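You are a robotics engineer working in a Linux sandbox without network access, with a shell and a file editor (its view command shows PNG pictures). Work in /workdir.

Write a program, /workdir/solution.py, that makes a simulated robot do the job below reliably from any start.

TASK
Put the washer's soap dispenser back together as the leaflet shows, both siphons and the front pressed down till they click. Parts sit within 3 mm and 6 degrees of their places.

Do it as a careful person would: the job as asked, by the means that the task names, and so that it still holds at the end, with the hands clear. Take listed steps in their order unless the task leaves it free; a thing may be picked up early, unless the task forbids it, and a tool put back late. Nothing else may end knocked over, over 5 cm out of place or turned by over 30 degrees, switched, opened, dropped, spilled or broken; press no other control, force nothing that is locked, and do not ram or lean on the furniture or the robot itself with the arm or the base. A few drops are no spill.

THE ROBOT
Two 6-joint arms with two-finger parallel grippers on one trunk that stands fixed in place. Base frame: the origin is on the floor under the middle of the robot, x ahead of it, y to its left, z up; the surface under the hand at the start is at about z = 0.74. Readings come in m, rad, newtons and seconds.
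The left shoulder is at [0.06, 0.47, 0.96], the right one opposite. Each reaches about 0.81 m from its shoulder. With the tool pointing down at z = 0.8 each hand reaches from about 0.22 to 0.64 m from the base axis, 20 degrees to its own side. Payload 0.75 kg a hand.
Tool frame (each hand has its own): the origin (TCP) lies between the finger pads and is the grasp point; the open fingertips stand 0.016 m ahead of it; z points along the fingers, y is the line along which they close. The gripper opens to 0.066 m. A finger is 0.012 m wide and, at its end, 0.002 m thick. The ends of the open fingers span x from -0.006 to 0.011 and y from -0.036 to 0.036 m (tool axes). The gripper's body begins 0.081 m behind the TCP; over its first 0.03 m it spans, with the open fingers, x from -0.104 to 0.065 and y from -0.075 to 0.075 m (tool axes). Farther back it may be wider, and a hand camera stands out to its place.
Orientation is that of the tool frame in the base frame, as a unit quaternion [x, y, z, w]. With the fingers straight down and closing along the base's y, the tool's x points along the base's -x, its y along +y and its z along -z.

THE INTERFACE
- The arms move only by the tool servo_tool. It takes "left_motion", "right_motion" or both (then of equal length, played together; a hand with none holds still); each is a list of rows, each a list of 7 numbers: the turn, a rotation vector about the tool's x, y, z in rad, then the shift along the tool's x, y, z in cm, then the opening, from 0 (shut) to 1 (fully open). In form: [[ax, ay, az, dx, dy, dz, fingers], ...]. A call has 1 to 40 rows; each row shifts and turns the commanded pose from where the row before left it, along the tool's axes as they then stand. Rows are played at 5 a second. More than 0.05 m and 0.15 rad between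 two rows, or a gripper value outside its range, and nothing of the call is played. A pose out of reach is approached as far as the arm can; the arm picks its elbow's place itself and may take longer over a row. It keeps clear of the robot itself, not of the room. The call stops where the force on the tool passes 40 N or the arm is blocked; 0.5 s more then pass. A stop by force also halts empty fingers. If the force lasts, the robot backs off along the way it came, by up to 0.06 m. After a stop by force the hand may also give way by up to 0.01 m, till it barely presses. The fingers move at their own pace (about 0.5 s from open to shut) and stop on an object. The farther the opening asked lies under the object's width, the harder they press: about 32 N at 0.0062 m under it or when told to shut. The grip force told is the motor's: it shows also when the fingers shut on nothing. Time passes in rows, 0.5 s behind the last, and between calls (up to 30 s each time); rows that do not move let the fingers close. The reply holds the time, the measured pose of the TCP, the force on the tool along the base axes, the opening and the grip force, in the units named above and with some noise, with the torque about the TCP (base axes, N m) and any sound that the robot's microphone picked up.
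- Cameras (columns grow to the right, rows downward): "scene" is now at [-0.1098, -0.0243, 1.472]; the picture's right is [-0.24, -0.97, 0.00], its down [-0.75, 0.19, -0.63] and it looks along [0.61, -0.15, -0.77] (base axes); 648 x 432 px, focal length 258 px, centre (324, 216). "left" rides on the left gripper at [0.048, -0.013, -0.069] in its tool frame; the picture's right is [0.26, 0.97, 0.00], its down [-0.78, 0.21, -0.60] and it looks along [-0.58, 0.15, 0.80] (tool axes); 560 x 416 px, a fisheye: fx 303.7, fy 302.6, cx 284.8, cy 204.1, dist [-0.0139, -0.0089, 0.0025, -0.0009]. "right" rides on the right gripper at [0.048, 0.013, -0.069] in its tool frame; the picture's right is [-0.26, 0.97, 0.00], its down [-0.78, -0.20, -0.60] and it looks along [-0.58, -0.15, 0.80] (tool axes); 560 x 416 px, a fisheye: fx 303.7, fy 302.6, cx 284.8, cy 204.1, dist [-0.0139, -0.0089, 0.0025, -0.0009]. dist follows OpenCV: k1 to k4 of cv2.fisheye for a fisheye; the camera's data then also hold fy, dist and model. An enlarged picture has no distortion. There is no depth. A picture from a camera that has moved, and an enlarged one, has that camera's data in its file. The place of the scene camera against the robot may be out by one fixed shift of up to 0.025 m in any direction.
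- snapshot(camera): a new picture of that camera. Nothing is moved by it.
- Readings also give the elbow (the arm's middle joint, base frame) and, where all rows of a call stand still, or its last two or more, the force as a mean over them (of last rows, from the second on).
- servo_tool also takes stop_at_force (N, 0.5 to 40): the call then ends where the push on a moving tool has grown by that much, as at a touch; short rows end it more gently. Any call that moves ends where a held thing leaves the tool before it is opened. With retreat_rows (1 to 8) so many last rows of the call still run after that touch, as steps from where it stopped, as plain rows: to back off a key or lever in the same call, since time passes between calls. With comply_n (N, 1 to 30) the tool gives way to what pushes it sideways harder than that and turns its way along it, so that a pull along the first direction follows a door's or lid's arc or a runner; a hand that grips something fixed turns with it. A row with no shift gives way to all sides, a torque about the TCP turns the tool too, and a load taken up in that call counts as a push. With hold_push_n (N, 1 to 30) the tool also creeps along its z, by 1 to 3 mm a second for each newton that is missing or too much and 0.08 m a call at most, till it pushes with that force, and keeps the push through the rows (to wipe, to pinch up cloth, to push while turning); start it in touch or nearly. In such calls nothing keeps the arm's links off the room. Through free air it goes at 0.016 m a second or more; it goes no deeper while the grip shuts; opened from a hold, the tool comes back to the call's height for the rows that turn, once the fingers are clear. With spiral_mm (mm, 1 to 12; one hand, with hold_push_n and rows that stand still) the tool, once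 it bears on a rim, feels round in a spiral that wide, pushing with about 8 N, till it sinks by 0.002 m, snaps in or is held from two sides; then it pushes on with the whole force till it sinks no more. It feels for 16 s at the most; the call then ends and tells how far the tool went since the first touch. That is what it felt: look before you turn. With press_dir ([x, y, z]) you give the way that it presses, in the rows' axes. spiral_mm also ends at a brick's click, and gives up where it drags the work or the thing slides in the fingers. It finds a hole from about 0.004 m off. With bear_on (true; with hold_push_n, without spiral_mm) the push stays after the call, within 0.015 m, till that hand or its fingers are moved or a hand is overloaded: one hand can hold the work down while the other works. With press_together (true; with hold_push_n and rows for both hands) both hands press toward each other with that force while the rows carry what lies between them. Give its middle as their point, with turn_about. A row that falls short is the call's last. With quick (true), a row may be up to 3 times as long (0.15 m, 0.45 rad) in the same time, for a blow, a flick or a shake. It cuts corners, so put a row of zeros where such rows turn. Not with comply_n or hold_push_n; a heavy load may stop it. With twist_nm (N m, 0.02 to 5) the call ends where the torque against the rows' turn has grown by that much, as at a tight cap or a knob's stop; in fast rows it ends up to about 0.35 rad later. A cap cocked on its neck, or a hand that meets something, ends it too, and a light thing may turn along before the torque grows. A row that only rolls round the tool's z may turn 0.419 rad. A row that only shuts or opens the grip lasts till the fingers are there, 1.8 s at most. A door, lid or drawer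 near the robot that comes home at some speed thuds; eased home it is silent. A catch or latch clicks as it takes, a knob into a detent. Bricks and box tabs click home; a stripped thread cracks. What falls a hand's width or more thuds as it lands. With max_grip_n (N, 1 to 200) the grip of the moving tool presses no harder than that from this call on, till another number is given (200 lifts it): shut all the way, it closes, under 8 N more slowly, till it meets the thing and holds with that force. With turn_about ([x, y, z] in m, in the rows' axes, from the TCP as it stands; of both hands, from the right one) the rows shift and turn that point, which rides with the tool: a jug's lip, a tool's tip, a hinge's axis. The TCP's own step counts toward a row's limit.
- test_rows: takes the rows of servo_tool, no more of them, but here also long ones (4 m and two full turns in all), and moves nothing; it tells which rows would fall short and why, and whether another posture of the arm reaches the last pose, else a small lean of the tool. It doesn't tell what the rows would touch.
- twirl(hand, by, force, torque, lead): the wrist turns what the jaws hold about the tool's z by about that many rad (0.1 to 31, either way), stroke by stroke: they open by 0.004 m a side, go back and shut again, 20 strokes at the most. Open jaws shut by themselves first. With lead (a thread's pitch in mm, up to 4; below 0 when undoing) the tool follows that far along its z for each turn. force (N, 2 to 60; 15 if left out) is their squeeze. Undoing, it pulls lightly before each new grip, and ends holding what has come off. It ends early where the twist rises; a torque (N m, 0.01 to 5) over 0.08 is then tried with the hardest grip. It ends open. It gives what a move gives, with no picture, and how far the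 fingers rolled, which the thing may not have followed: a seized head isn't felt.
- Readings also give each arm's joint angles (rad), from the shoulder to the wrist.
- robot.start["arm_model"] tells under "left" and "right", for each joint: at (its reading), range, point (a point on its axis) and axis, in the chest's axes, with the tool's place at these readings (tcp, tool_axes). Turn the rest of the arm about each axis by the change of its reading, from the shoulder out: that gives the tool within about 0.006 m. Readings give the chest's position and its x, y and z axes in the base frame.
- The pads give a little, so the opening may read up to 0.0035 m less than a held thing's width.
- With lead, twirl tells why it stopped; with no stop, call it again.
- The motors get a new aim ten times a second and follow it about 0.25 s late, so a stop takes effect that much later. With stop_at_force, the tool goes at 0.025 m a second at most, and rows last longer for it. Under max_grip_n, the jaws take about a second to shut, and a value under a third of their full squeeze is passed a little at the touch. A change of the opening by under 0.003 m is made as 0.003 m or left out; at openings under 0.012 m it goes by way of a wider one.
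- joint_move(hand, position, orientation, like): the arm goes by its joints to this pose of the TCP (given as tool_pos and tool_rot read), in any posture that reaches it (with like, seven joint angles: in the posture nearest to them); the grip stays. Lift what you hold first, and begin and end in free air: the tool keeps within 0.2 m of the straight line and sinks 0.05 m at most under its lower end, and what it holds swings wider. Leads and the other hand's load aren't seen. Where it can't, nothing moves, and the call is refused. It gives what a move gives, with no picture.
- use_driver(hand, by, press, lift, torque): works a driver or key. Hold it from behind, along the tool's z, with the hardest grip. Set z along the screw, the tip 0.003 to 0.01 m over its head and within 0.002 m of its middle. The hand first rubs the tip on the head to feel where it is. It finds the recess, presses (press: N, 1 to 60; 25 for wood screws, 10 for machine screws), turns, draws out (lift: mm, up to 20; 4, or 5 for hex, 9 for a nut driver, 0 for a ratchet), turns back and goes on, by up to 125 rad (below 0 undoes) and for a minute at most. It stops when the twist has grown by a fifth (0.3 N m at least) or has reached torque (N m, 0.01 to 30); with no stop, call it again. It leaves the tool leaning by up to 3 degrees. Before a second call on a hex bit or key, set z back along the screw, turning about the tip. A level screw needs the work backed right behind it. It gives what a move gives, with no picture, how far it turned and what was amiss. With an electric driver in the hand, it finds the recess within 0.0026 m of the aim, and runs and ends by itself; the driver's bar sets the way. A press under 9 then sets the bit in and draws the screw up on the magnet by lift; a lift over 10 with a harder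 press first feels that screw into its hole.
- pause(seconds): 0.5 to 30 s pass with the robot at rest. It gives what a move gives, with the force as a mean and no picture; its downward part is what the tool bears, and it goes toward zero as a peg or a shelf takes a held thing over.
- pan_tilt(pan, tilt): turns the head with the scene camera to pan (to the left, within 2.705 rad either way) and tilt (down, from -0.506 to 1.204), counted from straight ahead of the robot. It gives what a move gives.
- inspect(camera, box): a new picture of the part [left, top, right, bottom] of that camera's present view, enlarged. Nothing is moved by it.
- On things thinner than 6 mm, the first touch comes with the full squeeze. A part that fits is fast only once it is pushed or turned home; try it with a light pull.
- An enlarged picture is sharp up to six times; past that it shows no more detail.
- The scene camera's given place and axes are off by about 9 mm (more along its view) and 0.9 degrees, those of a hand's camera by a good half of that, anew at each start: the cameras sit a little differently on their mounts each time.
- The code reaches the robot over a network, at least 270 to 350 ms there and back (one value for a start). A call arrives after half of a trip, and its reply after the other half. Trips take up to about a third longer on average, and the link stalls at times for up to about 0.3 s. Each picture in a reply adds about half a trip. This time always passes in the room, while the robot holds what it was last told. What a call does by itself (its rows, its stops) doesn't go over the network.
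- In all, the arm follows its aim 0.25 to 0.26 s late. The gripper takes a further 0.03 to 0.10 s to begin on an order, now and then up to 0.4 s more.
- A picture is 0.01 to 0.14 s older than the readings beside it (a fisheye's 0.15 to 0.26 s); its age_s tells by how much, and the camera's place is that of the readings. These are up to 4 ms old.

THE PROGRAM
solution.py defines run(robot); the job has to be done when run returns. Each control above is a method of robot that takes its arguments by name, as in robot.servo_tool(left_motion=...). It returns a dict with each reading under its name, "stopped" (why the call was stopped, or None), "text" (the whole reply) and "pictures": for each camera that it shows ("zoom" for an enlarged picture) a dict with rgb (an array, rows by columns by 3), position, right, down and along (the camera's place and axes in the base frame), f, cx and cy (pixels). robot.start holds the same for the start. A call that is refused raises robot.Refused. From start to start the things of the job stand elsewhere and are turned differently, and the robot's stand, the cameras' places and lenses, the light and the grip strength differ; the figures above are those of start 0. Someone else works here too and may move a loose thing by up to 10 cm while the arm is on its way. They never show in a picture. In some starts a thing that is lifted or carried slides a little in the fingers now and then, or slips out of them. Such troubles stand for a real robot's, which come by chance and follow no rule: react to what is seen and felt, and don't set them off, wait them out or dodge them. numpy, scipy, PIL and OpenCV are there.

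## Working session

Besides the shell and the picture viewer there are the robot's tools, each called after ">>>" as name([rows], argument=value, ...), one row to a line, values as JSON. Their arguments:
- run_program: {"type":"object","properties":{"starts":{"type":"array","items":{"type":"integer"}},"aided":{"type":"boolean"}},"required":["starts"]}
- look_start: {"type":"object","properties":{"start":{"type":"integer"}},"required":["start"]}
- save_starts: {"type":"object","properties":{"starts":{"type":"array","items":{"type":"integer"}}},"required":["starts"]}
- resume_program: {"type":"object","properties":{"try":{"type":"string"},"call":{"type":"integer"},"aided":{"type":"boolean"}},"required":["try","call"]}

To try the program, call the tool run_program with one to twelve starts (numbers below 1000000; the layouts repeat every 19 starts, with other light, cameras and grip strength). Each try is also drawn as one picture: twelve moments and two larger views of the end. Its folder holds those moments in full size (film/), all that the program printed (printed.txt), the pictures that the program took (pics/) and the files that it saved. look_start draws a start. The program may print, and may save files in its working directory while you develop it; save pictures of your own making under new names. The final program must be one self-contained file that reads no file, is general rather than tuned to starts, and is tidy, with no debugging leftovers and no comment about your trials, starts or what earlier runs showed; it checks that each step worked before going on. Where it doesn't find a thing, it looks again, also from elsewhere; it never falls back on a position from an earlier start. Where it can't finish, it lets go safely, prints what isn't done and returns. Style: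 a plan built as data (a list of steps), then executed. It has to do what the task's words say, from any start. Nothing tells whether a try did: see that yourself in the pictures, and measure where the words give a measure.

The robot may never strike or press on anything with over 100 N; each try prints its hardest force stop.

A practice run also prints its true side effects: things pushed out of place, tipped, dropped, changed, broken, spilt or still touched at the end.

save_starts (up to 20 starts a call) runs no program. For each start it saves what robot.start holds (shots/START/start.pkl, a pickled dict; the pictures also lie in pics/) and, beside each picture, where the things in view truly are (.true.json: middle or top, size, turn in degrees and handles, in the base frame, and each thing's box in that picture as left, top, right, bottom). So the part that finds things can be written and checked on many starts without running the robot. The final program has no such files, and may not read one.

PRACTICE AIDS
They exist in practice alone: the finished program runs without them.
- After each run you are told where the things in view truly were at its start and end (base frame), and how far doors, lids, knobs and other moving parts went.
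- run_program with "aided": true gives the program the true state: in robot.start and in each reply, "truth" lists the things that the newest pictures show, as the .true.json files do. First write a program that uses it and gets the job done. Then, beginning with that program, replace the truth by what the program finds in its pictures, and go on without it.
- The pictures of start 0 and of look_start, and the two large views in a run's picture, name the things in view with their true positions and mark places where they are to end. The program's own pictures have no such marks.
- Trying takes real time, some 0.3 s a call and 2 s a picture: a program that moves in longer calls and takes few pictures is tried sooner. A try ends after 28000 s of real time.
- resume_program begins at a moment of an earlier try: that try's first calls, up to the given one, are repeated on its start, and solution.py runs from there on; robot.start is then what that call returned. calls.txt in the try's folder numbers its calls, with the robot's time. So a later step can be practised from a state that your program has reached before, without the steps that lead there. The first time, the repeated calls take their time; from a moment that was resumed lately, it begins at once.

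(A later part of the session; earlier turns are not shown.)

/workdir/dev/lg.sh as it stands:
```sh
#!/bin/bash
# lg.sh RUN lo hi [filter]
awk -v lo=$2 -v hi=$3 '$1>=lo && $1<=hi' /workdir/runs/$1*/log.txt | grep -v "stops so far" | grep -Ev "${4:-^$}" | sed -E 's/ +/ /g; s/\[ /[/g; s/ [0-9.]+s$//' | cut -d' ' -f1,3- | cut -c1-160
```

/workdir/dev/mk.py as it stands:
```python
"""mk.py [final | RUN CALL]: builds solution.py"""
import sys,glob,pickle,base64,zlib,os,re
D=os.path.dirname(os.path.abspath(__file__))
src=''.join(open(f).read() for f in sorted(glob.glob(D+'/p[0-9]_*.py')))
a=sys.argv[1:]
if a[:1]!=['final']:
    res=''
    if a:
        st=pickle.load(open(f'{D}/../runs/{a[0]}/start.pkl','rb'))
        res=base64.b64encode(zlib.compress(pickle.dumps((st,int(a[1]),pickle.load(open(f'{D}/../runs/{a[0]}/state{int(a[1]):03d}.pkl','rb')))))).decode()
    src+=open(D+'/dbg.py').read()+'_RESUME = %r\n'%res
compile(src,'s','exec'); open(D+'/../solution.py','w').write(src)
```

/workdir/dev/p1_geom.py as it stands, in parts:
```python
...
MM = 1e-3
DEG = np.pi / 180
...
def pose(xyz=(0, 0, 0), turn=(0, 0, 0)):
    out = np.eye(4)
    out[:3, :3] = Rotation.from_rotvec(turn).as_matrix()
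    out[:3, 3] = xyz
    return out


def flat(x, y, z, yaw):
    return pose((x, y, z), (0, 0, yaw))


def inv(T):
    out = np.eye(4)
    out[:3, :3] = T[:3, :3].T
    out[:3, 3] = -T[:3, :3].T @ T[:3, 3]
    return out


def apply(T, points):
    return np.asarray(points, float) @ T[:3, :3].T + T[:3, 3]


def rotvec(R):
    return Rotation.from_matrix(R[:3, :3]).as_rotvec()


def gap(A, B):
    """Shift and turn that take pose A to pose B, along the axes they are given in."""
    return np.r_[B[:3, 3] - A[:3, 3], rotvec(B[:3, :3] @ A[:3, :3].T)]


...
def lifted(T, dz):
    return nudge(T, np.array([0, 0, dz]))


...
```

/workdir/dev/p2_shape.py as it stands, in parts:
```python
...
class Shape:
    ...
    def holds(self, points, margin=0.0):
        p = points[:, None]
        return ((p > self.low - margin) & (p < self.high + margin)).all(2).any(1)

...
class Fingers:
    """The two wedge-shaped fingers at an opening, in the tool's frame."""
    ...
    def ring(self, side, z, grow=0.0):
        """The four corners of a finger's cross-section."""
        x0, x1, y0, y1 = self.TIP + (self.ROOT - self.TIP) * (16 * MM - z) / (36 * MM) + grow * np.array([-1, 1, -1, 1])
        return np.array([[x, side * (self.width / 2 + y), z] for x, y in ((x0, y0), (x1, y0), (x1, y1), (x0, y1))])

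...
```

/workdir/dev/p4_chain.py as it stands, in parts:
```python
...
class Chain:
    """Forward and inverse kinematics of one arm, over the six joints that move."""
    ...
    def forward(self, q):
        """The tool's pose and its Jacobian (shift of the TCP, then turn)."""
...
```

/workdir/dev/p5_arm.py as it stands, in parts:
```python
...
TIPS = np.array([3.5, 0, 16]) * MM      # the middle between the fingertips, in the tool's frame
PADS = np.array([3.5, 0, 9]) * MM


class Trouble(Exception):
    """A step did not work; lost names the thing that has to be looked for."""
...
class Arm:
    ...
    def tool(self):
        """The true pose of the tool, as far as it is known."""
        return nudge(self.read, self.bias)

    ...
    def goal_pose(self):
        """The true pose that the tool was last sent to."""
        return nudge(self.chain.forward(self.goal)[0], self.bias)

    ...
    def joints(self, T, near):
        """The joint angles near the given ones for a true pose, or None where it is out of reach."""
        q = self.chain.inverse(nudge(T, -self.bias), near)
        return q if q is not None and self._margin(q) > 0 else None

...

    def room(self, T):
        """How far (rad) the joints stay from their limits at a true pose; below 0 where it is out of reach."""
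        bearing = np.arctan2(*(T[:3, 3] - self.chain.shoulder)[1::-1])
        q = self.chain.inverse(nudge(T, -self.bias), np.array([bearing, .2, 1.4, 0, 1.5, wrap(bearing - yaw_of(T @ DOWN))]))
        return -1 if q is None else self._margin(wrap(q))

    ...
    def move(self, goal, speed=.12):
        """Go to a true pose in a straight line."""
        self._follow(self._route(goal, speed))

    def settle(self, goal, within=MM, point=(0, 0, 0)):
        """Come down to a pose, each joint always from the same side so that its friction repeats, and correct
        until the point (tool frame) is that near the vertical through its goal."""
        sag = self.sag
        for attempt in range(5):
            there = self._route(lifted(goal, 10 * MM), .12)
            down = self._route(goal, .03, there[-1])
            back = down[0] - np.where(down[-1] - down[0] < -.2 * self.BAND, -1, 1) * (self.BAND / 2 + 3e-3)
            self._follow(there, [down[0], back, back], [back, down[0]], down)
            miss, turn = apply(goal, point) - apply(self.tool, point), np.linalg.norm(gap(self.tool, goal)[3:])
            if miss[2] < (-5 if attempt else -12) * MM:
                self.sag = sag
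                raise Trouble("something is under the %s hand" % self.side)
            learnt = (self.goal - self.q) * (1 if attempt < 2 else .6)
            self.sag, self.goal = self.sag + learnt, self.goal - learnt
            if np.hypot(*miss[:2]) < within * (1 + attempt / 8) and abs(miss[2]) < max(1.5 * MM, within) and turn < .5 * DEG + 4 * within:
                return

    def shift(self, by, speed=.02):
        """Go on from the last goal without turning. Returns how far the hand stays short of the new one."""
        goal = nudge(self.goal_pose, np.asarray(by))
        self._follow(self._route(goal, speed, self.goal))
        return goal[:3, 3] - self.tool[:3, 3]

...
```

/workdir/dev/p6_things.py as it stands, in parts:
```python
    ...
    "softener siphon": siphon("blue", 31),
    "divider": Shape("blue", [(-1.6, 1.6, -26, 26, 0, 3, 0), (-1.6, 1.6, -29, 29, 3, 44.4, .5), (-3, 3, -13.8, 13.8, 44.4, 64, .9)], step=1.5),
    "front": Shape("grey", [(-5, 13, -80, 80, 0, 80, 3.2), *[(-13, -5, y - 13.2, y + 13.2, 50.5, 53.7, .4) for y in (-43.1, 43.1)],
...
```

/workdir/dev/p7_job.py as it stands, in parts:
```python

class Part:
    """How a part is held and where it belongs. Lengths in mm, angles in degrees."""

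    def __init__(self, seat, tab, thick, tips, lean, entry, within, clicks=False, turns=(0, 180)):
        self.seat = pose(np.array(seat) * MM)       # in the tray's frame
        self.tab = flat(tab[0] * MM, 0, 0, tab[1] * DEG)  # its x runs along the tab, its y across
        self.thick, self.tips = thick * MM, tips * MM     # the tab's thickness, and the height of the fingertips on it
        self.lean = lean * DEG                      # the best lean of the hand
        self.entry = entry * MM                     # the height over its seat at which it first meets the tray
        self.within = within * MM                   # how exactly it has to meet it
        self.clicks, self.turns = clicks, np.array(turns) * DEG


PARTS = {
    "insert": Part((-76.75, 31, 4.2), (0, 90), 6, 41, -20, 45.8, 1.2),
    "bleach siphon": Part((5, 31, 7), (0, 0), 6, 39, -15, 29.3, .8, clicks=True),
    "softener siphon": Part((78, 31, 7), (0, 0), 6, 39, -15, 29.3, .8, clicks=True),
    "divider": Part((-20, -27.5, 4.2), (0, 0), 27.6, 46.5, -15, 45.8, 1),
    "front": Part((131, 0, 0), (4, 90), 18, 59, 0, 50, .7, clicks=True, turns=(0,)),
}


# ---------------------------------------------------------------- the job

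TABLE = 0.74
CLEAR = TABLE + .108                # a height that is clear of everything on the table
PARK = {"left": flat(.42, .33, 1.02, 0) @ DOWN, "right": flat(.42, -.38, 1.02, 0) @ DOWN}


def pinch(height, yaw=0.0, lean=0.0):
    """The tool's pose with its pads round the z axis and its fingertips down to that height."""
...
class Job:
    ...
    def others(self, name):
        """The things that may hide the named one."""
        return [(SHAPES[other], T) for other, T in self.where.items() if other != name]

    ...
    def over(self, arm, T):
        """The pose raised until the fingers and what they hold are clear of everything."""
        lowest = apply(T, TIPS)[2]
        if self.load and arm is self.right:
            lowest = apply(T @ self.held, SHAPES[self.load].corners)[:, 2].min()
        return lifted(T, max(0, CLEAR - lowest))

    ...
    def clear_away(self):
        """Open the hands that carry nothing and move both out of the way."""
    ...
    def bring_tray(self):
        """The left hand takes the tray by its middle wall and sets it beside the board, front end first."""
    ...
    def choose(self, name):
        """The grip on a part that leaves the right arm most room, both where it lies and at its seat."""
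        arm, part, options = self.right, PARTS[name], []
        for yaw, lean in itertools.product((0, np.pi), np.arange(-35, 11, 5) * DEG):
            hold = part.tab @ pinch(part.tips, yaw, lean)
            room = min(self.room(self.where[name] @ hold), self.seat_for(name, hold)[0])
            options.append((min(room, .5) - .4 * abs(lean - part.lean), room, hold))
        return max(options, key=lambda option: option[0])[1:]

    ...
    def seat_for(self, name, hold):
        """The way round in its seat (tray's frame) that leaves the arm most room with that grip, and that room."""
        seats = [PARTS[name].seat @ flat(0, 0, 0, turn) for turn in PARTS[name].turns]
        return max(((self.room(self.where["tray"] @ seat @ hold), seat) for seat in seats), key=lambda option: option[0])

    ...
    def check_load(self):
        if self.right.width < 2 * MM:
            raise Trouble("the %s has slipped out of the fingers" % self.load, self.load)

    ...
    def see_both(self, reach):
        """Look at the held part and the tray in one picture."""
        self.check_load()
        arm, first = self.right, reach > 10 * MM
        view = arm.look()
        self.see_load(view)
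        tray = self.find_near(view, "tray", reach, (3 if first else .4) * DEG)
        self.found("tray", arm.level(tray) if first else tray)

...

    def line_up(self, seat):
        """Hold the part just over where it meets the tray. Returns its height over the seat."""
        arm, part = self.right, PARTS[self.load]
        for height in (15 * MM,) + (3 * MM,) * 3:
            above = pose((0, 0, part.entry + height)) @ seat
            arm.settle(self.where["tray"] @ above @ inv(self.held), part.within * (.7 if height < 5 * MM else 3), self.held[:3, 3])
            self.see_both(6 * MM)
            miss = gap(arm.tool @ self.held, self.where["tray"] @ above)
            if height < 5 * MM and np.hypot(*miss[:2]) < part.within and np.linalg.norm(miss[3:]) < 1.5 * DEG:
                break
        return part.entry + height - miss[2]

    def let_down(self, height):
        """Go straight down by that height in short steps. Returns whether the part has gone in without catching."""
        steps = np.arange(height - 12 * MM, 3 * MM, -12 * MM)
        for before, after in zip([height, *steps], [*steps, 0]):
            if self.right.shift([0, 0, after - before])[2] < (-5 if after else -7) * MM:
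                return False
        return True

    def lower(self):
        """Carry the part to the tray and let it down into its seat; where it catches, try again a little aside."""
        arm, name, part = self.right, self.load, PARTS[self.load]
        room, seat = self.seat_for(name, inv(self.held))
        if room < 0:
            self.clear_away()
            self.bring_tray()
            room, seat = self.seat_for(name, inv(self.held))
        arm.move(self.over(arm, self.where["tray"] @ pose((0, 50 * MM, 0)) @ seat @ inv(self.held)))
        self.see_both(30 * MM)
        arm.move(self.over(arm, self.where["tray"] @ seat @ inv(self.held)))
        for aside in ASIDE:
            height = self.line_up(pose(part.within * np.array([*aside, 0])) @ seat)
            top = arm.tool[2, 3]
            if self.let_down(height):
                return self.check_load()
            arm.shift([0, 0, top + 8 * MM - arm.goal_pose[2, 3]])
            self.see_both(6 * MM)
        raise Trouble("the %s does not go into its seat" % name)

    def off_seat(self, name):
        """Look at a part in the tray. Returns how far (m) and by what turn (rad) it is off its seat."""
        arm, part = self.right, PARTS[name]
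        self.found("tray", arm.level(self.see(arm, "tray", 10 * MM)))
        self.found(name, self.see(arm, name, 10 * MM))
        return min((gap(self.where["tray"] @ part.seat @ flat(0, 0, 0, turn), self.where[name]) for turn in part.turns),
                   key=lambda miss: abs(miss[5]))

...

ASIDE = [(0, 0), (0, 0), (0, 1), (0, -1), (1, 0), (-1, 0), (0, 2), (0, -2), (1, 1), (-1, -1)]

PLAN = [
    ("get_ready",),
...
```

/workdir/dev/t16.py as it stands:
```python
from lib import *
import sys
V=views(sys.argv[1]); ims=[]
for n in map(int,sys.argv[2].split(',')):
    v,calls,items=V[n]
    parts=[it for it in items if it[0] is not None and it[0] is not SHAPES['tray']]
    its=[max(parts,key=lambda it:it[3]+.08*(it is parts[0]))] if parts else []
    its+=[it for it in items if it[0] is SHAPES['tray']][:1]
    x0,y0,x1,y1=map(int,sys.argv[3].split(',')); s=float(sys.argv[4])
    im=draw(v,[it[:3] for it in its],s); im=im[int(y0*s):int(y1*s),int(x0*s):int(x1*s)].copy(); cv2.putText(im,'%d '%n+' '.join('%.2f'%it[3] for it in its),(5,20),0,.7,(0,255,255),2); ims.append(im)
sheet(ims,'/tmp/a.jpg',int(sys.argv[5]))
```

```bash
cd /workdir/dev; cat > t17.py <<'E'
from lib import *
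import sys
def load(run):
    rec=[]
    with open(glob.glob('/workdir/runs/'+run+'*')[0]+'/joints.pkl','rb') as f:
        while True:
            try: rec.append(pickle.load(f))
            except EOFError: break
    st=pickle.load(open(glob.glob('/workdir/runs/'+run+'*')[0]+'/start.pkl','rb'))
    return rec,Chain(st['arm_model']['right'],pose(st['chest position'],rotvec(np.transpose(st['chest axes']))))
if __name__=='__main__':
  np.set_printoptions(precision=1)
  rec,ch=load(sys.argv[1])
  for n,side,nl,legs,q,sag,way,F in rec:
    if int(sys.argv[2])<=n<=int(sys.argv[3]):
        g=legs[-1][-1]; d=(g-legs[-1][0])
        print(n,nl,'way',way.astype(int),'dq',d*1e3,'off',(q-g-sag)*1e3,'miss',(q-g)*1e3,gap(ch.forward(g)[0],ch.forward(q)[0])[:3]*1e3)
E
python3 t17.py 024_start5 236 275
```

```text
237 4 way [ 1  1  1  1 -1 -1] dq [ -0.   20.9  10.2   0.8 -31.   -1.3] off [ 11.9   1.7  16.2  17.1 -19.    2.4] miss [ 1.3 -1.4  4.1  3.6 -7.5 -6.8] [-0.2  1.  -0.4]
238 4 way [ 1  1  1  1 -1 -1] dq [ -0.   20.9  10.2   0.8 -31.   -1.3] off [ 13.2  -0.5  17.1  15.1 -18.    8. ] miss [ 1.4 -2.3  0.9 -2.1  1.   5.6] [-0.4  0.1  0.6]
240 1 way [ 1  1  1  1 -1 -1] dq [ -0.   57.6  21.2   2.3 -78.8  -3.4] off [ 13.5   2.3  14.5  16.6 -16.8   8.2] miss [ 0.3  2.8 -2.6  1.5  1.1  0.2] [ 0.3  0.4 -0.5]
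243 1 way [ 1 -1 -1 -1  1  1] dq [   0.  -198.5 -131.7   -6.4  330.1   11.2] off [ 13.3   0.6  21.6  11.2 -18.6   8.6] miss [ 0.1  1.2  4.5 -3.8 -0.6  0.6] [-1.1 -1.  -1.7]
244 1 way [ 1  1 -1  1  1  1] dq [ 917.2  419.  -635.4   25.2  222.2 2261.8] off [ 5.  21.3 -4.4 -7.  -6.5 11.2] miss [ -8.3  21.9 -21.5 -22.1  11.5   3.2] [ 8.8 -0.6 -4.7]
246 1 way [ 1  1 -1 -1  1  1] dq [  49.5  174.3 -325.3   -1.   146.4   42.6] off [  7.2  33.9 -24.4 -10.3   8.3  12.8] miss [ -6.   34.4 -41.5 -25.4  26.3   4.8] [ 8.7 -0.3 -6.4]
247 4 way [ 1  1  1  1 -1  1] dq [ -0.    8.6  18.2   0.1 -26.7  -0.6] off [  7.   32.5 -25.9 -12.5   9.1  15. ] miss [ -6.2  33.1 -43.  -27.5  27.1   7. ] [ 9.2 -0.1 -5.4]
248 4 way [ 1  1  1  1 -1  1] dq [ -0.    8.6  18.2   0.1 -26.7  -0.6] off [  7.   31.2 -23.6 -17.6   7.2  15.9] miss [-0.  -1.3  2.3 -5.1 -1.9  0.9] [ 0.9 -0.4  0. ]
250 4 way [ 1  1  1  1 -1 -1] dq [ -0.   10.   15.8   0.1 -25.7  -0.6] off [  7.6  30.4 -22.3 -11.5   4.5  13.2] miss [ 0.6 -0.8  1.3  6.  -2.7 -2.7] [-1.3  0.7  0.1]
251 4 way [ 1  1  1  1 -1 -1] dq [ -0.   10.   15.8   0.1 -25.7  -0.6] off [  4.5  31.  -23.2 -12.4   3.6  10.6] miss [-3.1  0.7 -0.9 -0.8 -1.  -2.6] [ 1.8 -0.2 -0.1]
252 4 way [ 1  1  1  1 -1 -1] dq [ -0.   10.   15.8   0.1 -25.7  -0.6] off [  5.1  34.7 -29.  -12.8   8.3  13.6] miss [ 0.6  3.6 -5.8 -0.5  4.7  3. ] [-0.2  0.4 -0.3]
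254 4 way [ 1  1  1  1 -1 -1] dq [ -0.    9.9  15.9   0.1 -25.8  -0.7] off [  6.8  38.4 -33.8 -13.4  12.2  11.7] miss [ 1.9  5.2 -7.1 -0.8  5.8 -0.7] [-0.8  0.5 -0.8]
255 4 way [ 1  1  1  1 -1 -1] dq [ -0.    9.9  15.9   0.1 -25.8  -0.7] off [  4.4  38.1 -33.9 -12.3  12.2   9. ] miss [-2.4 -0.3 -0.1  1.   0.  -2.7] [ 1.1 -0.3  0.2]
256 4 way [ 1  1  1  1 -1 -1] dq [ -0.    9.9  15.9   0.1 -25.8  -0.7] off [  4.8  33.1 -25.9 -11.    7.2  12.3] miss [ 0.4 -5.   8.   1.3 -5.   3.2] [-0.7 -0.5  0.4]
257 4 way [ 1  1  1  1 -1 -1] dq [ -0.    9.9  15.9   0.1 -25.8  -0.7] off [  5.3  34.9 -26.  -10.1   6.4  12.1] miss [ 0.6 -0.2  3.1  1.5 -2.8  1.1] [-0.7 -0.  -0.8]
258 4 way [ 1  1  1  1 -1 -1] dq [ -0.    9.9  15.9   0.1 -25.8  -0.7] off [  5.4  36.6 -31.3 -12.3   9.6  11.2] miss [ 0.4  1.7 -4.1 -1.6  2.1 -0.4] [0.3 0.5 0.3]
260 4 way [ 1  1  1  1 -1 -1] dq [ -0.    9.8  15.9   0.1 -25.8  -0.7] off [  6.   35.7 -26.  -11.2   6.    8.9] miss [ 0.7 -0.2  3.7  0.4 -2.8 -2.5] [-0.6 -0.3 -0.9]
261 4 way [ 1  1  1  1 -1 -1] dq [ -0.    9.8  15.9   0.1 -25.8  -0.7] off [  7.   38.1 -31.9 -12.6   6.6  11.9] miss [ 1.   2.4 -5.9 -1.4  0.7  3. ] [0.1 1.2 0.4]
262 4 way [ 1  1  1  1 -1 -1] dq [ -0.    9.8  15.9   0.1 -25.8  -0.7] off [  6.8  40.6 -32.8 -10.5  12.   11.3] miss [-0.1  2.5 -0.9  2.1  5.3 -0.6] [-0.7 -0.9 -1. ]
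263 4 way [ 1  1  1  1 -1 -1] dq [ -0.    9.8  15.9   0.1 -25.8  -0.7] off [  7.1  37.2 -29.3 -11.2  10.5  12.7] miss [ 0.2 -2.4  3.1  0.1  0.7  1.2] [-0.4 -0.7  0.4]
264 4 way [ 1  1  1  1 -1 -1] dq [ -0.    9.8  15.9   0.1 -25.8  -0.7] off [  7.4  35.8 -29.3 -11.1   7.2  13.4] miss [ 0.3 -2.4  1.3  0.2 -3.   1.2] [-0.1  0.5  0.9]
266 1 way [ 1  1  1  1 -1 -1] dq [ -0.   13.   17.    0.2 -30.   -0.8] off [  8.7  23.  -39.3 -11.5  21.7  14.4] miss [  1.5 -13.8  -9.5  -0.4  13.3   1.5] [-0.3  1.5 10.2]
267 1 way [ 1 -1 -1 -1  1  1] dq [  0.  -21.1 -30.   -0.3  51.1   1.4] off [  9.1  38.8 -30.4 -10.9   8.8  12.7] miss [ 1.9  2.1 -0.6  0.2  0.4 -0.2] [-1.1  0.2 -1. ]
269 4 way [ 1  1  1  1 -1 -1] dq [ -0.    8.7  18.    0.2 -26.7  -0.9] off [  8.3  35.7 -22.1 -13.2   0.4  16.3] miss [ 1.1 -1.   7.6 -2.1 -8.   3.3] [-0.3 -0.3 -1.7]
271 4 way [ 1  1  1  1 -1 -1] dq [ -0.    9.8  15.9   0.2 -25.8  -0.9] off [  5.6  36.1 -27.7 -10.6   3.7  13. ] miss [-2.8  0.4 -5.6  2.6  3.3 -3.3] [1.2 0.5 1.5]
272 4 way [ 1  1  1  1 -1 -1] dq [ -0.    9.8  16.    0.2 -25.8  -0.9] off [  6.5  32.3 -20.4 -11.9  -1.6  16.8] miss [ 0.9 -3.8  7.3 -1.3 -5.3  3.8] [-0.4 -0.5 -0.1]
274 4 way [ 1  1  1  1 -1 -1] dq [ -0.    9.8  16.    0.2 -25.8  -0.9] off [  8.2  39.8 -35.9 -14.4   8.4  14.1] miss [  1.7   7.5 -15.5  -2.5  10.   -2.6] [0.  1.5 0.4]
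275 4 way [ 1  1  1  1 -1 -1] dq [ -0.    9.8  16.    0.2 -25.8  -0.9] off [  6.   40.  -36.2 -12.6  12.8  15.1] miss [-2.1  0.2 -0.3  1.8  4.3  1. ] [ 0.5 -1.  -0. ]
```

```bash
cd /workdir/dev; python3 - <<'E'
s=open('p7_job.py').read()
a=s.index("class Part:"); b=s.index("# ---------------------------------------------------------------- the job")
s=s[:a]+'''class Part:
    """How a part is held and where it belongs. Lengths in mm, angles in degrees."""

    def __init__(self, seat, tab, thick, tips, lean, way, within, clicks=False, turns=(0, 180)):
        self.seat = pose(np.array(seat) * MM)               # in the tray's frame
        self.tab = flat(tab[0] * MM, 0, 0, tab[1] * DEG)    # the fingers close along its y
        self.thick, self.tips = thick * MM, tips * MM       # what lies between the pads, and the height of the fingertips
        self.lean = lean * DEG                              # the best lean of the hand
        self.way = np.array(way) * MM                       # the way in, counted from the seat; it begins in free air
        self.within = within * MM                           # how exactly it has to begin
        self.clicks, self.turns = clicks, np.array(turns) * DEG


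def straight(*heights):
    return [(0, 0, z) for z in heights]


# The front goes down outside the wall, comes up against it, and feels from side to side for its hooks to drop in.
HOOK_ON = [(4, 0, 53), (4, 0, 39), (-2, 0, 27), (-2.5, 0, 18), (-3, 2.5, 17.5), (-3.5, -2.5, 17), (-3.5, 0, 16), (-3.5, 0, 8), (-3.5, 0, 0)]

PARTS = {
    "insert": Part((-76.75, 31, 4.2), (0, 90), 6, 41, -20, straight(49, 37, 25, 12, 0), 1.3),
    "bleach siphon": Part((5, 31, 7), (0, 0), 6, 39, -15, straight(32.5, 22, 11, 0), .9, clicks=True),
    "softener siphon": Part((78, 31, 7), (0, 0), 6, 39, -15, straight(32.5, 22, 11, 0), .9, clicks=True),
    "divider": Part((-20, -27.5, 4.2), (0, 0), 27.6, 46.5, -15, straight(49, 37, 25, 12, 0), 1.1),
    "front": Part((130.3, 0, 0), (4, 90), 18, 59, 0, HOOK_ON, 1.3, clicks=True, turns=(0,)),
}


'''+s[b:]
a=s.index("    def line_up(self"); b=s.index("    def off_seat(self")
s=s[:a]+'''    def line_up(self, seat):
        """Hold the part where its way in begins."""
        arm, part = self.right, PARTS[self.load]
        start = pose(part.way[0]) @ seat
        for higher in (12 * MM, 0, 0, 0):
            goal = lifted(self.where["tray"] @ start, higher) @ inv(self.held)
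            arm.settle(goal, 3 * MM if higher else .7 * part.within, self.held[:3, 3])
            self.see_both(6 * MM)
            miss = gap(arm.tool @ self.held, self.where["tray"] @ start)
            if not higher and np.hypot(*miss[:2]) < part.within and np.linalg.norm(miss[3:]) < 1.5 * DEG:
                break
        return miss[2]

    def let_down(self, too_low):
        """Follow the part's way in, feeling round where it catches. Returns whether it has gone in."""
        arm, axes = self.right, self.where["tray"][:3, :3]
        steps = np.diff(PARTS[self.load].way, axis=0)
        steps[0, 2] += too_low
        for step, after in zip(steps, [*steps[1:], None]):
            short = arm.shift(axes @ step)[2]
            if short < -4 * MM and (after is None or after[2] < -2 * MM):
                for aside in np.diff(FEEL, axis=0) * MM:
                    short = arm.shift(axes @ [*aside, 0])[2]
                    if short > -2.5 * MM:
                        break
                else:
                    return after is None and short > -7 * MM
        return True

    def lower(self):
        """Carry the part to the tray and let it down into its seat."""
        arm, name = self.right, self.load
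        room, seat = self.seat_for(name, inv(self.held))
        if room < 0:
            self.clear_away()
            self.bring_tray()
            room, seat = self.seat_for(name, inv(self.held))
        arm.move(self.over(arm, self.where["tray"] @ pose((0, 50 * MM, 0)) @ seat @ inv(self.held)))
        self.see_both(30 * MM)
        arm.move(self.over(arm, self.where["tray"] @ seat @ inv(self.held)))
        for _ in range(4):
            too_low, top = self.line_up(seat), arm.tool[2, 3]
            if self.let_down(too_low):
                return self.check_load()
            arm.shift([0, 0, top + 10 * MM - arm.goal_pose[2, 3]])
            self.see_both(12 * MM)
        raise Trouble("the %s does not go into its seat" % name)

'''+s[b:]
s=s.replace('''ASIDE = [(0, 0), (0, 0), (0, 1), (0, -1), (1, 0), (-1, 0), (0, 2), (0, -2), (1, 1), (-1, -1)]

''','')
s=s.replace('''PARK = {''','''FEEL = [(0, 0), (1.5, 0), (0, 1.5), (-1.5, 0), (0, -1.5), (3, 0), (0, 3), (-3, 0), (0, -3), (3, 0), (0, 0)]     # mm
PARK = {''')
s=s.replace("arm, first = self.right, reach > 10 * MM","arm, first = self.right, reach > 20 * MM")
open('p7_job.py','w').write(s)
s=open('p5_arm.py').read()
s=s.replace("learnt = (self.goal - self.q) * (1 if attempt < 2 else .6)","learnt = (self.goal - self.q) * np.clip(np.linalg.norm(miss) / (3 * MM) + turn / DEG, .4, 1)")
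open('p5_arm.py','w').write(s)
E
python3 t16.py 024_start7 $(ls ../runs/024_start7/v1[67]*.jpg | sed -E 's/.*v0*([0-9]+).jpg/\1/' | sed -n '2,4p' | paste -sd,) 230,40,630,400 1.6 3; ./lg.sh 024_start7 150 180 "settle|level|move|grip|find tray" | head -16
```

```text
150 find softener siphon q0.80 n246 (281.6 -0.8 745.8) yaw -2.6 tilt 0.9 d [-1.5 -0.6 -1.4] mm [-0.2 -0.2 0.2] deg
150 off_seat softener siphon [1. -0.6 -1.1] mm [-0.7 -0.5 0.2] deg
150 == put_in divider
150 choose room 0.44 hold (-2.3 0.0 64.4) yaw 0.0 tilt 35.0
153 find divider q0.78 n187 (442.8 -291.0 748.0) yaw 85.8 tilt 2.5 d [21. 6. 5.6] mm [-1.8 -1.4 -1.3] deg
158 find divider q0.74 n176 (441.2 -290.2 748.5) yaw 85.2 tilt 1.9 d [-1.5 0.8 0.5] mm [1.5 -0.6 -0.6] deg
160 find divider q0.72 n176 (441.8 -290.8 748.6) yaw 85.1 tilt 1.9 d [0.6 -0.5 0.1] mm [0.1 -0.1 -0.1] deg
161 shift [0. -0. -21.9] short [0.9 -0.2 -0.5] F [1.3 0.4 2.8]
162 find divider q0.56 n172 (441.4 -291.7 749.2) yaw 86.3 tilt 2.2 d [-0.5 -0.9 0.6] mm [-0.5 -0.2 1.2] deg
166 fit divider q0.60 first 0.52 d [-0.1 -0.7 2.7] mm [0.2 -1.2 -0.1] deg
166 see_both off seat [-1.3 53.5 104.8] mm [-0.4 1.8 -0.1] deg pads [1. 0.5 57.2] mm 
169 fit divider q0.29 first 0.29 d [-0.1 -0.1 -1.6] mm [0. 1. 0.1] deg
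169 see_both off seat [1.4 -0.6 60.7] mm [-0.2 -0.5 0. ] deg pads [0.9 0.7 55.9] mm 
175 fit divider q0.32 first 0.32 d [0.1 0.1 0.2] mm [-0.2 -0.6 0.2] deg
175 see_both off seat [0. 0.5 49.4] mm [-0.3 0.8 -0.2] deg pads [1.5 0.8 56. ] mm 
175 line_up 8 calls
```

View /tmp/a.jpg

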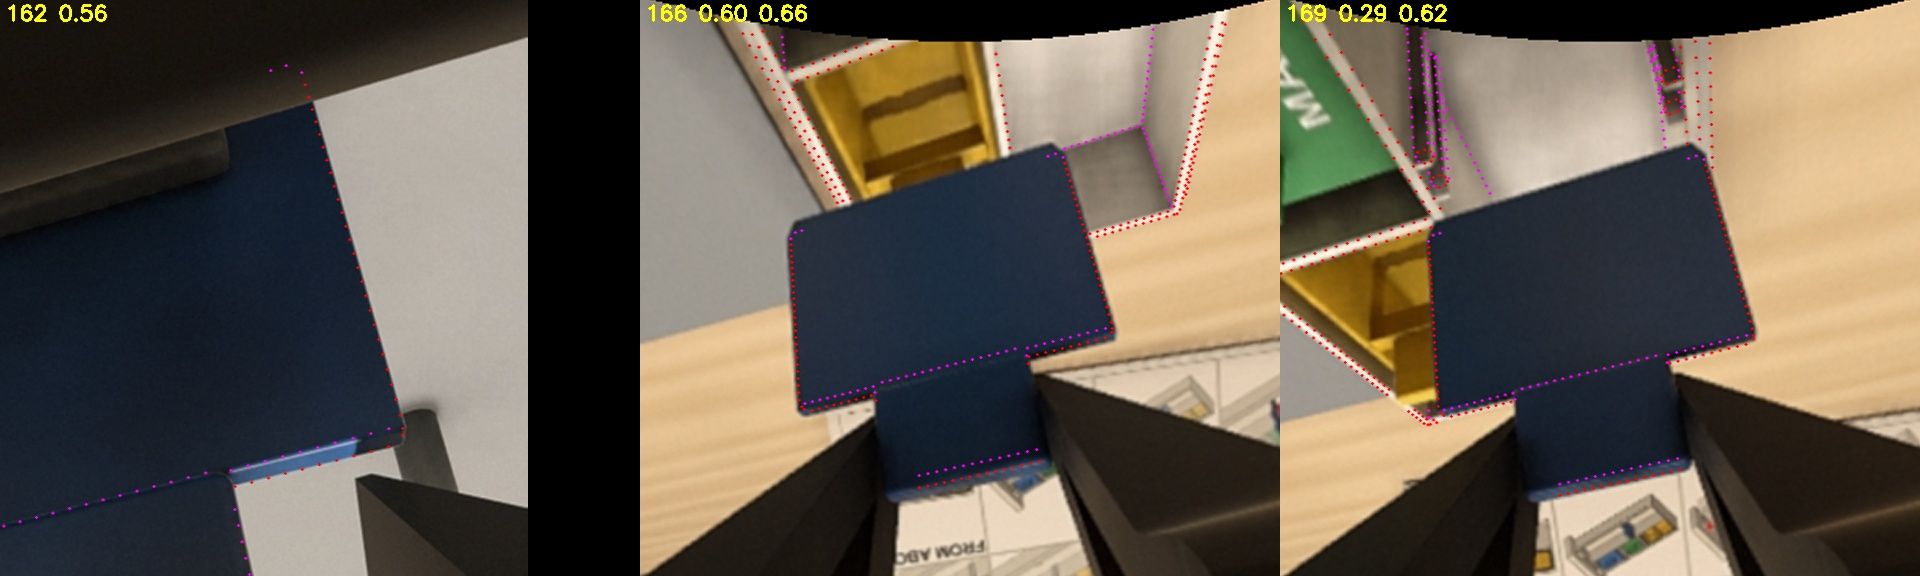

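```bash
cd /workdir/dev; python3 - <<'E'
s=open('p6_things.py').read()
s=s.replace("(-1.6, 1.6, -26, 26, 0, 3, 0)","(-1.6, 1.6, -26.5, 26.5, 0, 2.5, .5)").replace("(-1.6, 1.6, -29, 29, 3, 44.4, .5)","(-1.6, 1.6, -29, 29, 2.5, 44.4, .5)")
open('p6_things.py','w').write(s)
s=open('p5_arm.py').read()
s=s.replace('''PADS = np.array([3.5, 0, 9]) * MM
''','''PADS = np.array([3.5, 0, 9]) * MM
BODY = np.array([(x, y, -81) for x in np.linspace(-104, 65, 10) for y in np.linspace(-75, 75, 9)]
                + [(x, y, -60) for x in (35, 50, 65) for y in (-30, -15, 0, 15, 30)]) * MM      # gripper and camera, from below
''')
open('p5_arm.py','w').write(s)
s=open('p7_job.py').read()
s=s.replace('''            options.append((min(room, .5) - .4 * abs(lean - part.lean), room, hold))''','''            cramped = self.cramped(self.where[name] @ hold, name, part.thick + 18 * MM)
            options.append((min(room, .35) - .4 * abs(lean - part.lean) - .3 * cramped, room, hold))''')
s=s.replace('''    def room(self, T):''','''    def cramped(self, T, name, opening):
        """Whether the hand at that pose comes near anything but the named thing."""
        fingers = [Fingers(opening).ring(side, z * MM) for side in (1, -1) for z in (16, 4, -8, -20)]
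        return any(shape.holds(apply(inv(at) @ T, points), margin).any() for shape, at in self.others(name)
                   for points, margin in ((BODY, 15 * MM), (np.vstack(fingers), 2 * MM)))

    def room(self, T):''')
open('p7_job.py','w').write(s)
E
python3 mk.py
```

```text
(no output)
```

>>> run_program(starts=[5,8,9,10,11,12])

```text
start 5: the program ran to its end; ended at 618 s after 257 calls; force stops 0; side effects: none; picture: runs/025_start5/film.png
truly, at the start (base frame, m): soap dispenser middle [0.484, 0.178, 0.765], turned -30.0 degrees; soap divider middle [0.426, -0.282, 0.778], turned -99.0 degrees; prewash insert middle [0.469, -0.083, 0.778], turned 30.0 degrees; bleach siphon middle [0.395, -0.203, 0.774], turned -99.0 degrees; softener siphon middle [0.482, -0.218, 0.774], turned -99.0 degrees; dispenser front middle [0.414, -0.356, 0.786], turned -99.0 degrees; draining board middle [0.436, -0.225, 0.752], turned -99.0 degrees
truly, at the end (base frame, m): soap dispenser middle [0.361, 0.053, 0.765], turned -178.0 degrees; soap divider middle [0.38, 0.081, 0.776], turned 2.0 degrees; prewash insert middle [0.439, 0.025, 0.776], turned 2.0 degrees; bleach siphon middle [0.357, 0.021, 0.775], turned -178.0 degrees; softener siphon middle [0.284, 0.019, 0.775], turned -178.0 degrees; dispenser front middle [0.23, 0.048, 0.78], turned -177.0 degrees; bottom letter boxes door middle [0.547, -0.606, 1.07], turned to 0.0 degrees (shut 0.0, open 105.0); draining board middle [0.436, -0.225, 0.752], turned -99.0 degrees; network plug middle [0.566, -0.438, 0.746], turned 90.0 degrees; third letter boxes door middle [0.547, -0.606, 1.21], turned to 0.0 degrees (shut 0.0, open 105.0); network plug middle [0.566, -0.482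, 0.746], turned 90.0 degrees; teal t-shirt middle [0.629, 0.533, 0.781], its own corners (two of the hem, then the upper outer ends) [[0.694, 0.533, 0.746], [0.633, 0.531, 0.746], [0.595, 0.627, 0.746], [0.68, 0.452, 0.746]], the middle of its top edge [0.554, 0.562, 0.751], 18% lying open; blue network lead middle [0.698, -0.46, 0.743]; second letter boxes door middle [0.547, -0.606, 1.35], turned to 0.0 degrees (shut 0.0, open 105.0); black power lead middle [0.698, -0.56, 0.742]
truly, parts that move: bottom letter boxes door turns from 0 (shut) to 105 (open) degrees: 0 at the start, 0 to 0 on the way, 0 at the end; third letter boxes door turns from 0 (shut) to 105 (open) degrees: 0 at the start, 0 to 0 on the way, 0 at the end; second letter boxes door turns from 0 (shut) to 105 (open) degrees: 0 at the start, 0 to 0 on the way, 0 at the end

start 8: the program ran to its end; ended at 520 s after 207 calls; force stops 3, the hardest at 45 N; side effects: sd front is still touched; picture: runs/025_start8/film.png
truly, at the start (base frame, m): soap dispenser middle [0.42, 0.114, 0.765], turned -75.0 degrees; soap divider middle [0.392, -0.342, 0.778], turned -89.0 degrees; prewash insert middle [0.428, -0.09, 0.777], turned -73.0 degrees; bleach siphon middle [0.327, -0.252, 0.774], turned 62.0 degrees; softener siphon middle [0.417, -0.23, 0.774], turned 156.0 degrees; dispenser front middle [0.393, -0.416, 0.786], turned -89.0 degrees; draining board middle [0.391, -0.284, 0.752], turned -89.0 degrees; network plug middle [0.516, -0.488, 0.746], turned 90.0 degrees; dispenser leaflet middle [0.746, -0.046, 0.873], turned -85.0 degrees; network plug middle [0.516, -0.532, 0.746], turned 90.0 degrees
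truly, at the end (base frame, m): soap dispenser middle [0.362, 0.031, 0.765], turned -179.0 degrees; soap divider middle [0.382, 0.058, 0.776], turned 1.0 degrees; prewash insert middle [0.439, 0.002, 0.776], turned 1.0 degrees; bleach siphon middle [0.358, 0.0, 0.775], turned 1.0 degrees; softener siphon middle [0.285, -0.001, 0.775], turned 0.0 degrees; dispenser front middle [0.408, -0.414, 0.786], turned -89.0 degrees; network plug middle [0.516, -0.488, 0.746], turned 90.0 degrees; network plug middle [0.516, -0.532, 0.746], turned 90.0 degrees; draining board middle [0.393, -0.283, 0.752], turned -89.0 degrees; blue network lead middle [0.648, -0.51, 0.743]; teal t-shirt middle [0.58, 0.483, 0.781], its own corners (two of the hem, then the upper outer ends) [[0.644, 0.483, 0.746], [0.583, 0.48, 0.746], [0.545, 0.577, 0.746], [0.63, 0.402, 0.746]], the middle of its top edge [0.505, 0.512, 0.751], 18% lying open; bottom letter boxes door middle [0.497, -0.656, 1.07], turned to 0.0 degrees (shut 0.0, open 105.0); black power lead middle [0.648, -0.61, 0.742]; washing tub middle [0.665, 0.49, 0.777], turned 0.0 degrees; orange t-shirt middle [0.746, 0.495, 0.783], its own corners (two of the hem, then the upper outer ends) [[0.766, 0.539, 0.746], [0.761, 0.473, 0.747], [0.77, 0.412, 0.746], [0.709, 0.56, 0.746]], the middle of its top edge [0.761, 0.449, 0.793], 16% lying open; third letter boxes door middle [0.497, -0.656, 1.21], turned to 0.0 degrees (shut 0.0, open 105.0)
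truly, parts that move: bottom letter boxes door turns from 0 (shut) to 105 (open) degrees: 0 at the start, 0 to 0 on the way, 0 at the end; third letter boxes door turns from 0 (shut) to 105 (open) degrees: 0 at the start, 0 to 0 on the way, 0 at the end
Trouble: the right hand was stopped: stopped in row 11 (right hand): the force on the tool passed its limit at 44 N (the readings are from after the stop); the commanded pose is now the measured one
Trouble: the right hand was stopped: stopped in row 10 (right hand): the force on the tool passed its limit at 45 N (the readings are from after the stop); the commanded pose is now the measured one
Trouble: the right hand was stopped: stopped in row 9 (right hand): the force on the tool passed its limit at 44 N (the readings are from after the stop); the commanded pose is now the measured one
Not done: put_in front

start 9: the program ran to its end; ended at 555 s after 215 calls; force stops 0; side effects: none; picture: runs/025_start9/film.png
truly, at the start (base frame, m): soap dispenser middle [0.419, 0.119, 0.765], turned -95.0 degrees; soap divider middle [0.372, -0.326, 0.778], turned -89.0 degrees; prewash insert middle [0.4, -0.127, 0.778], turned 159.0 degrees; bleach siphon middle [0.327, -0.254, 0.774], turned -89.0 degrees; softener siphon middle [0.399, -0.243, 0.774], turned 117.0 degrees; dispenser front middle [0.374, -0.401, 0.786], turned -89.0 degrees; draining board middle [0.371, -0.268, 0.752], turned -89.0 degrees; network plug middle [0.516, -0.488, 0.746], turned 90.0 degrees; dispenser leaflet middle [0.726, 0.002, 0.873], turned -94.0 degrees
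truly, at the end (base frame, m): soap dispenser middle [0.366, 0.029, 0.765], turned -179.0 degrees; soap divider middle [0.386, 0.057, 0.776], turned 1.0 degrees; prewash insert middle [0.444, -0.001, 0.776], turned 0.0 degrees; bleach siphon middle [0.361, -0.002, 0.775], turned -180.0 degrees; softener siphon middle [0.288, -0.003, 0.775], turned 0.0 degrees; dispenser front middle [0.235, 0.027, 0.78], turned -179.0 degrees; bottom letter boxes door middle [0.497, -0.656, 1.07], turned to 0.0 degrees (shut 0.0, open 105.0); draining board middle [0.373, -0.268, 0.752], turned -89.0 degrees; network plug middle [0.516, -0.488, 0.746], turned 90.0 degrees; teal t-shirt middle [0.579, 0.483, 0.781], its own corners (two of the hem, then the upper outer ends) [[0.644, 0.483, 0.746], [0.583, 0.481, 0.746], [0.545, 0.577, 0.746], [0.63, 0.402, 0.746]], the middle of its top edge [0.504, 0.512, 0.751], 18% lying open; network plug middle [0.516, -0.532, 0.746], turned 90.0 degrees; third letter boxes door middle [0.497, -0.656, 1.21], turned to 0.0 degrees (shut 0.0, open 105.0); power plug middle [0.518, -0.588, 0.745], turned 90.0 degrees; blue network lead middle [0.648, -0.51, 0.743]; power plug middle [0.518, -0.632, 0.745], turned 90.0 degrees; washing tub middle [0.665, 0.49, 0.777], turned 0.0 degrees
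truly, parts that move: bottom letter boxes door turns from 0 (shut) to 105 (open) degrees: 0 at the start, 0 to 0 on the way, 0 at the end; third letter boxes door turns from 0 (shut) to 105 (open) degrees: 0 at the start, 0 to 0 on the way, 0 at the end

start 10: the program ran to its end; ended at 623 s after 246 calls; force stops 0; side effects: none; picture: runs/025_start10/film.png
truly, at the start (base frame, m): soap dispenser middle [0.413, 0.225, 0.765], turned -17.0 degrees; soap divider middle [0.426, -0.3, 0.778], turned -90.0 degrees; prewash insert middle [0.457, -0.043, 0.776], turned 98.0 degrees; bleach siphon middle [0.368, -0.21, 0.774], turned -141.0 degrees; softener siphon middle [0.47, -0.227, 0.774], turned -90.0 degrees; dispenser front middle [0.426, -0.375, 0.786], turned -90.0 degrees; draining board middle [0.426, -0.242, 0.752], turned -90.0 degrees
truly, at the end (base frame, m): soap dispenser middle [0.366, 0.014, 0.765], turned -178.0 degrees; soap divider middle [0.385, 0.042, 0.776], turned -178.0 degrees; prewash insert middle [0.443, -0.014, 0.776], turned -178.0 degrees; bleach siphon middle [0.362, -0.017, 0.775], turned -179.0 degrees; softener siphon middle [0.289, -0.02, 0.775], turned -179.0 degrees; dispenser front middle [0.235, 0.01, 0.78], turned -178.0 degrees; bottom letter boxes door middle [0.547, -0.606, 1.07], turned to 0.0 degrees (shut 0.0, open 105.0); draining board middle [0.425, -0.242, 0.752], turned -90.0 degrees; network plug middle [0.566, -0.438, 0.746], turned 90.0 degrees; third letter boxes door middle [0.547, -0.606, 1.21], turned to 0.0 degrees (shut 0.0, open 105.0); network plug middle [0.566, -0.482, 0.746], turned 90.0 degrees; power plug middle [0.568, -0.538, 0.745], turned 90.0 degrees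; power plug middle [0.568, -0.582, 0.745], turned 90.0 degrees; teal t-shirt middle [0.629, 0.533, 0.781], its own corners (two of the hem, then the upper outer ends) [[0.694, 0.533, 0.746], [0.633, 0.531, 0.746], [0.595, 0.627, 0.746], [0.68, 0.452, 0.746]], the middle of its top edge [0.554, 0.562, 0.751], 18% lying open; blue network lead middle [0.698, -0.46, 0.743]; black power lead middle [0.698, -0.56, 0.742]
truly, parts that move: bottom letter boxes door turns from 0 (shut) to 105 (open) degrees: 0 at the start, 0 to 0 on the way, 0 at the end; third letter boxes door turns from 0 (shut) to 105 (open) degrees: 0 at the start, 0 to 0 on the way, 0 at the end
Trouble: something is under the right hand

start 11: the program ran to its end; ended at 570 s after 225 calls; force stops 0; side effects: none; picture: runs/025_start11/film.png
truly, at the start (base frame, m): soap dispenser middle [0.36, 0.191, 0.765], turned 114.0 degrees; soap divider middle [0.345, -0.298, 0.778], turned -90.0 degrees; prewash insert middle [0.327, -0.134, 0.778], turned -166.0 degrees; bleach siphon middle [0.301, -0.225, 0.774], turned -90.0 degrees; softener siphon middle [0.389, -0.225, 0.774], turned -90.0 degrees; dispenser front middle [0.345, -0.372, 0.786], turned -90.0 degrees; draining board middle [0.345, -0.24, 0.752], turned -90.0 degrees; network plug middle [0.466, -0.438, 0.746], turned 90.0 degrees; network plug middle [0.466, -0.482, 0.746], turned 90.0 degrees; bottom letter boxes door middle [0.447, -0.606, 1.07], turned to 0.0 degrees (shut 0.0, open 105.0); blue network lead middle [0.598, -0.46, 0.743]; power plug middle [0.468, -0.538, 0.745], turned 90.0 degrees
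truly, at the end (base frame, m): soap dispenser middle [0.364, 0.037, 0.765], turned 177.0 degrees; soap divider middle [0.385, 0.064, 0.776], turned -3.0 degrees; prewash insert middle [0.438, 0.003, 0.776], turned 177.0 degrees; bleach siphon middle [0.358, 0.007, 0.775], turned 177.0 degrees; softener siphon middle [0.285, 0.011, 0.775], turned 176.0 degrees; dispenser front middle [0.234, 0.045, 0.78], turned 177.0 degrees; bottom letter boxes door middle [0.447, -0.606, 1.07], turned to 0.0 degrees (shut 0.0, open 105.0); network plug middle [0.466, -0.438, 0.746], turned 90.0 degrees; third letter boxes door middle [0.447, -0.606, 1.21], turned to 0.0 degrees (shut 0.0, open 105.0); network plug middle [0.466, -0.482, 0.746], turned 90.0 degrees; draining board middle [0.345, -0.24, 0.752], turned -90.0 degrees; power plug middle [0.468, -0.538, 0.745], turned 90.0 degrees; teal t-shirt middle [0.53, 0.533, 0.781], its own corners (two of the hem, then the upper outer ends) [[0.594, 0.533, 0.746], [0.533, 0.53, 0.746], [0.495, 0.627, 0.746], [0.58, 0.452, 0.746]], the middle of its top edge [0.455, 0.562, 0.751], 18% lying open; blue network lead middle [0.598, -0.46, 0.743]; power plug middle [0.468, -0.582, 0.745], turned 90.0 degrees; black power lead middle [0.598, -0.56, 0.742]
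truly, parts that move: bottom letter boxes door turns from 0 (shut) to 105 (open) degrees: 0 at the start, 0 to 0 on the way, 0 at the end; third letter boxes door turns from 0 (shut) to 105 (open) degrees: 0 at the start, 0 to 0 on the way, 0 at the end
Trouble: the left hand has not got round the tray

start 12: the program ran to its end; ended at 754 s after 313 calls; force stops 0; side effects: none; picture: runs/025_start12/film.png
truly, at the start (base frame, m): soap dispenser middle [0.395, 0.151, 0.765], turned -103.0 degrees; soap divider middle [0.345, -0.298, 0.778], turned -90.0 degrees; prewash insert middle [0.342, -0.036, 0.775], turned 10.0 degrees; bleach siphon middle [0.301, -0.225, 0.774], turned -90.0 degrees; softener siphon middle [0.389, -0.225, 0.774], turned -90.0 degrees; dispenser front middle [0.345, -0.372, 0.786], turned -90.0 degrees; draining board middle [0.345, -0.24, 0.752], turned -90.0 degrees; dispenser leaflet middle [0.663, 0.019, 0.873], turned -98.0 degrees; network plug middle [0.466, -0.438, 0.746], turned 90.0 degrees
truly, at the end (base frame, m): soap dispenser middle [0.349, 0.026, 0.765], turned -180.0 degrees; soap divider middle [0.369, 0.054, 0.776], turned 0.0 degrees; prewash insert middle [0.426, -0.004, 0.776], turned 0.0 degrees; bleach siphon middle [0.344, -0.005, 0.775], turned -180.0 degrees; softener siphon middle [0.271, -0.005, 0.775], turned -180.0 degrees; dispenser front middle [0.209, 0.033, 0.78], turned -179.0 degrees; draining board middle [0.345, -0.24, 0.752], turned -90.0 degrees; teal t-shirt middle [0.53, 0.533, 0.781], its own corners (two of the hem, then the upper outer ends) [[0.594, 0.533, 0.746], [0.533, 0.53, 0.746], [0.495, 0.627, 0.746], [0.58, 0.452, 0.746]], the middle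 of its top edge [0.455, 0.562, 0.751], 18% lying open; washing tub middle [0.615, 0.54, 0.777], turned 0.0 degrees; orange t-shirt middle [0.696, 0.545, 0.783], its own corners (two of the hem, then the upper outer ends) [[0.716, 0.589, 0.746], [0.711, 0.523, 0.747], [0.72, 0.462, 0.746], [0.659, 0.61, 0.746]], the middle of its top edge [0.711, 0.499, 0.793], 16% lying open; dispenser leaflet middle [0.663, 0.019, 0.873], turned -98.0 degrees
truly, parts that move: bottom letter boxes door turns from 0 (shut) to 105 (open) degrees: 0 at the start, 0 to 0 on the way, 0 at the end; third letter boxes door turns from 0 (shut) to 105 (open) degrees: 0 at the start, 0 to 0 on the way, 0 at the end; second letter boxes door turns from 0 (shut) to 105 (open) degrees: 0 at the start, 0 to 0 on the way, 0 at the end
Trouble: the tray is not where it was
Trouble: the insert is not in its seat
Trouble: the right hand has not got round the front
Trouble: the front is not in its seat
Trouble: the right hand has not got round the front
Not done: put_in front
```

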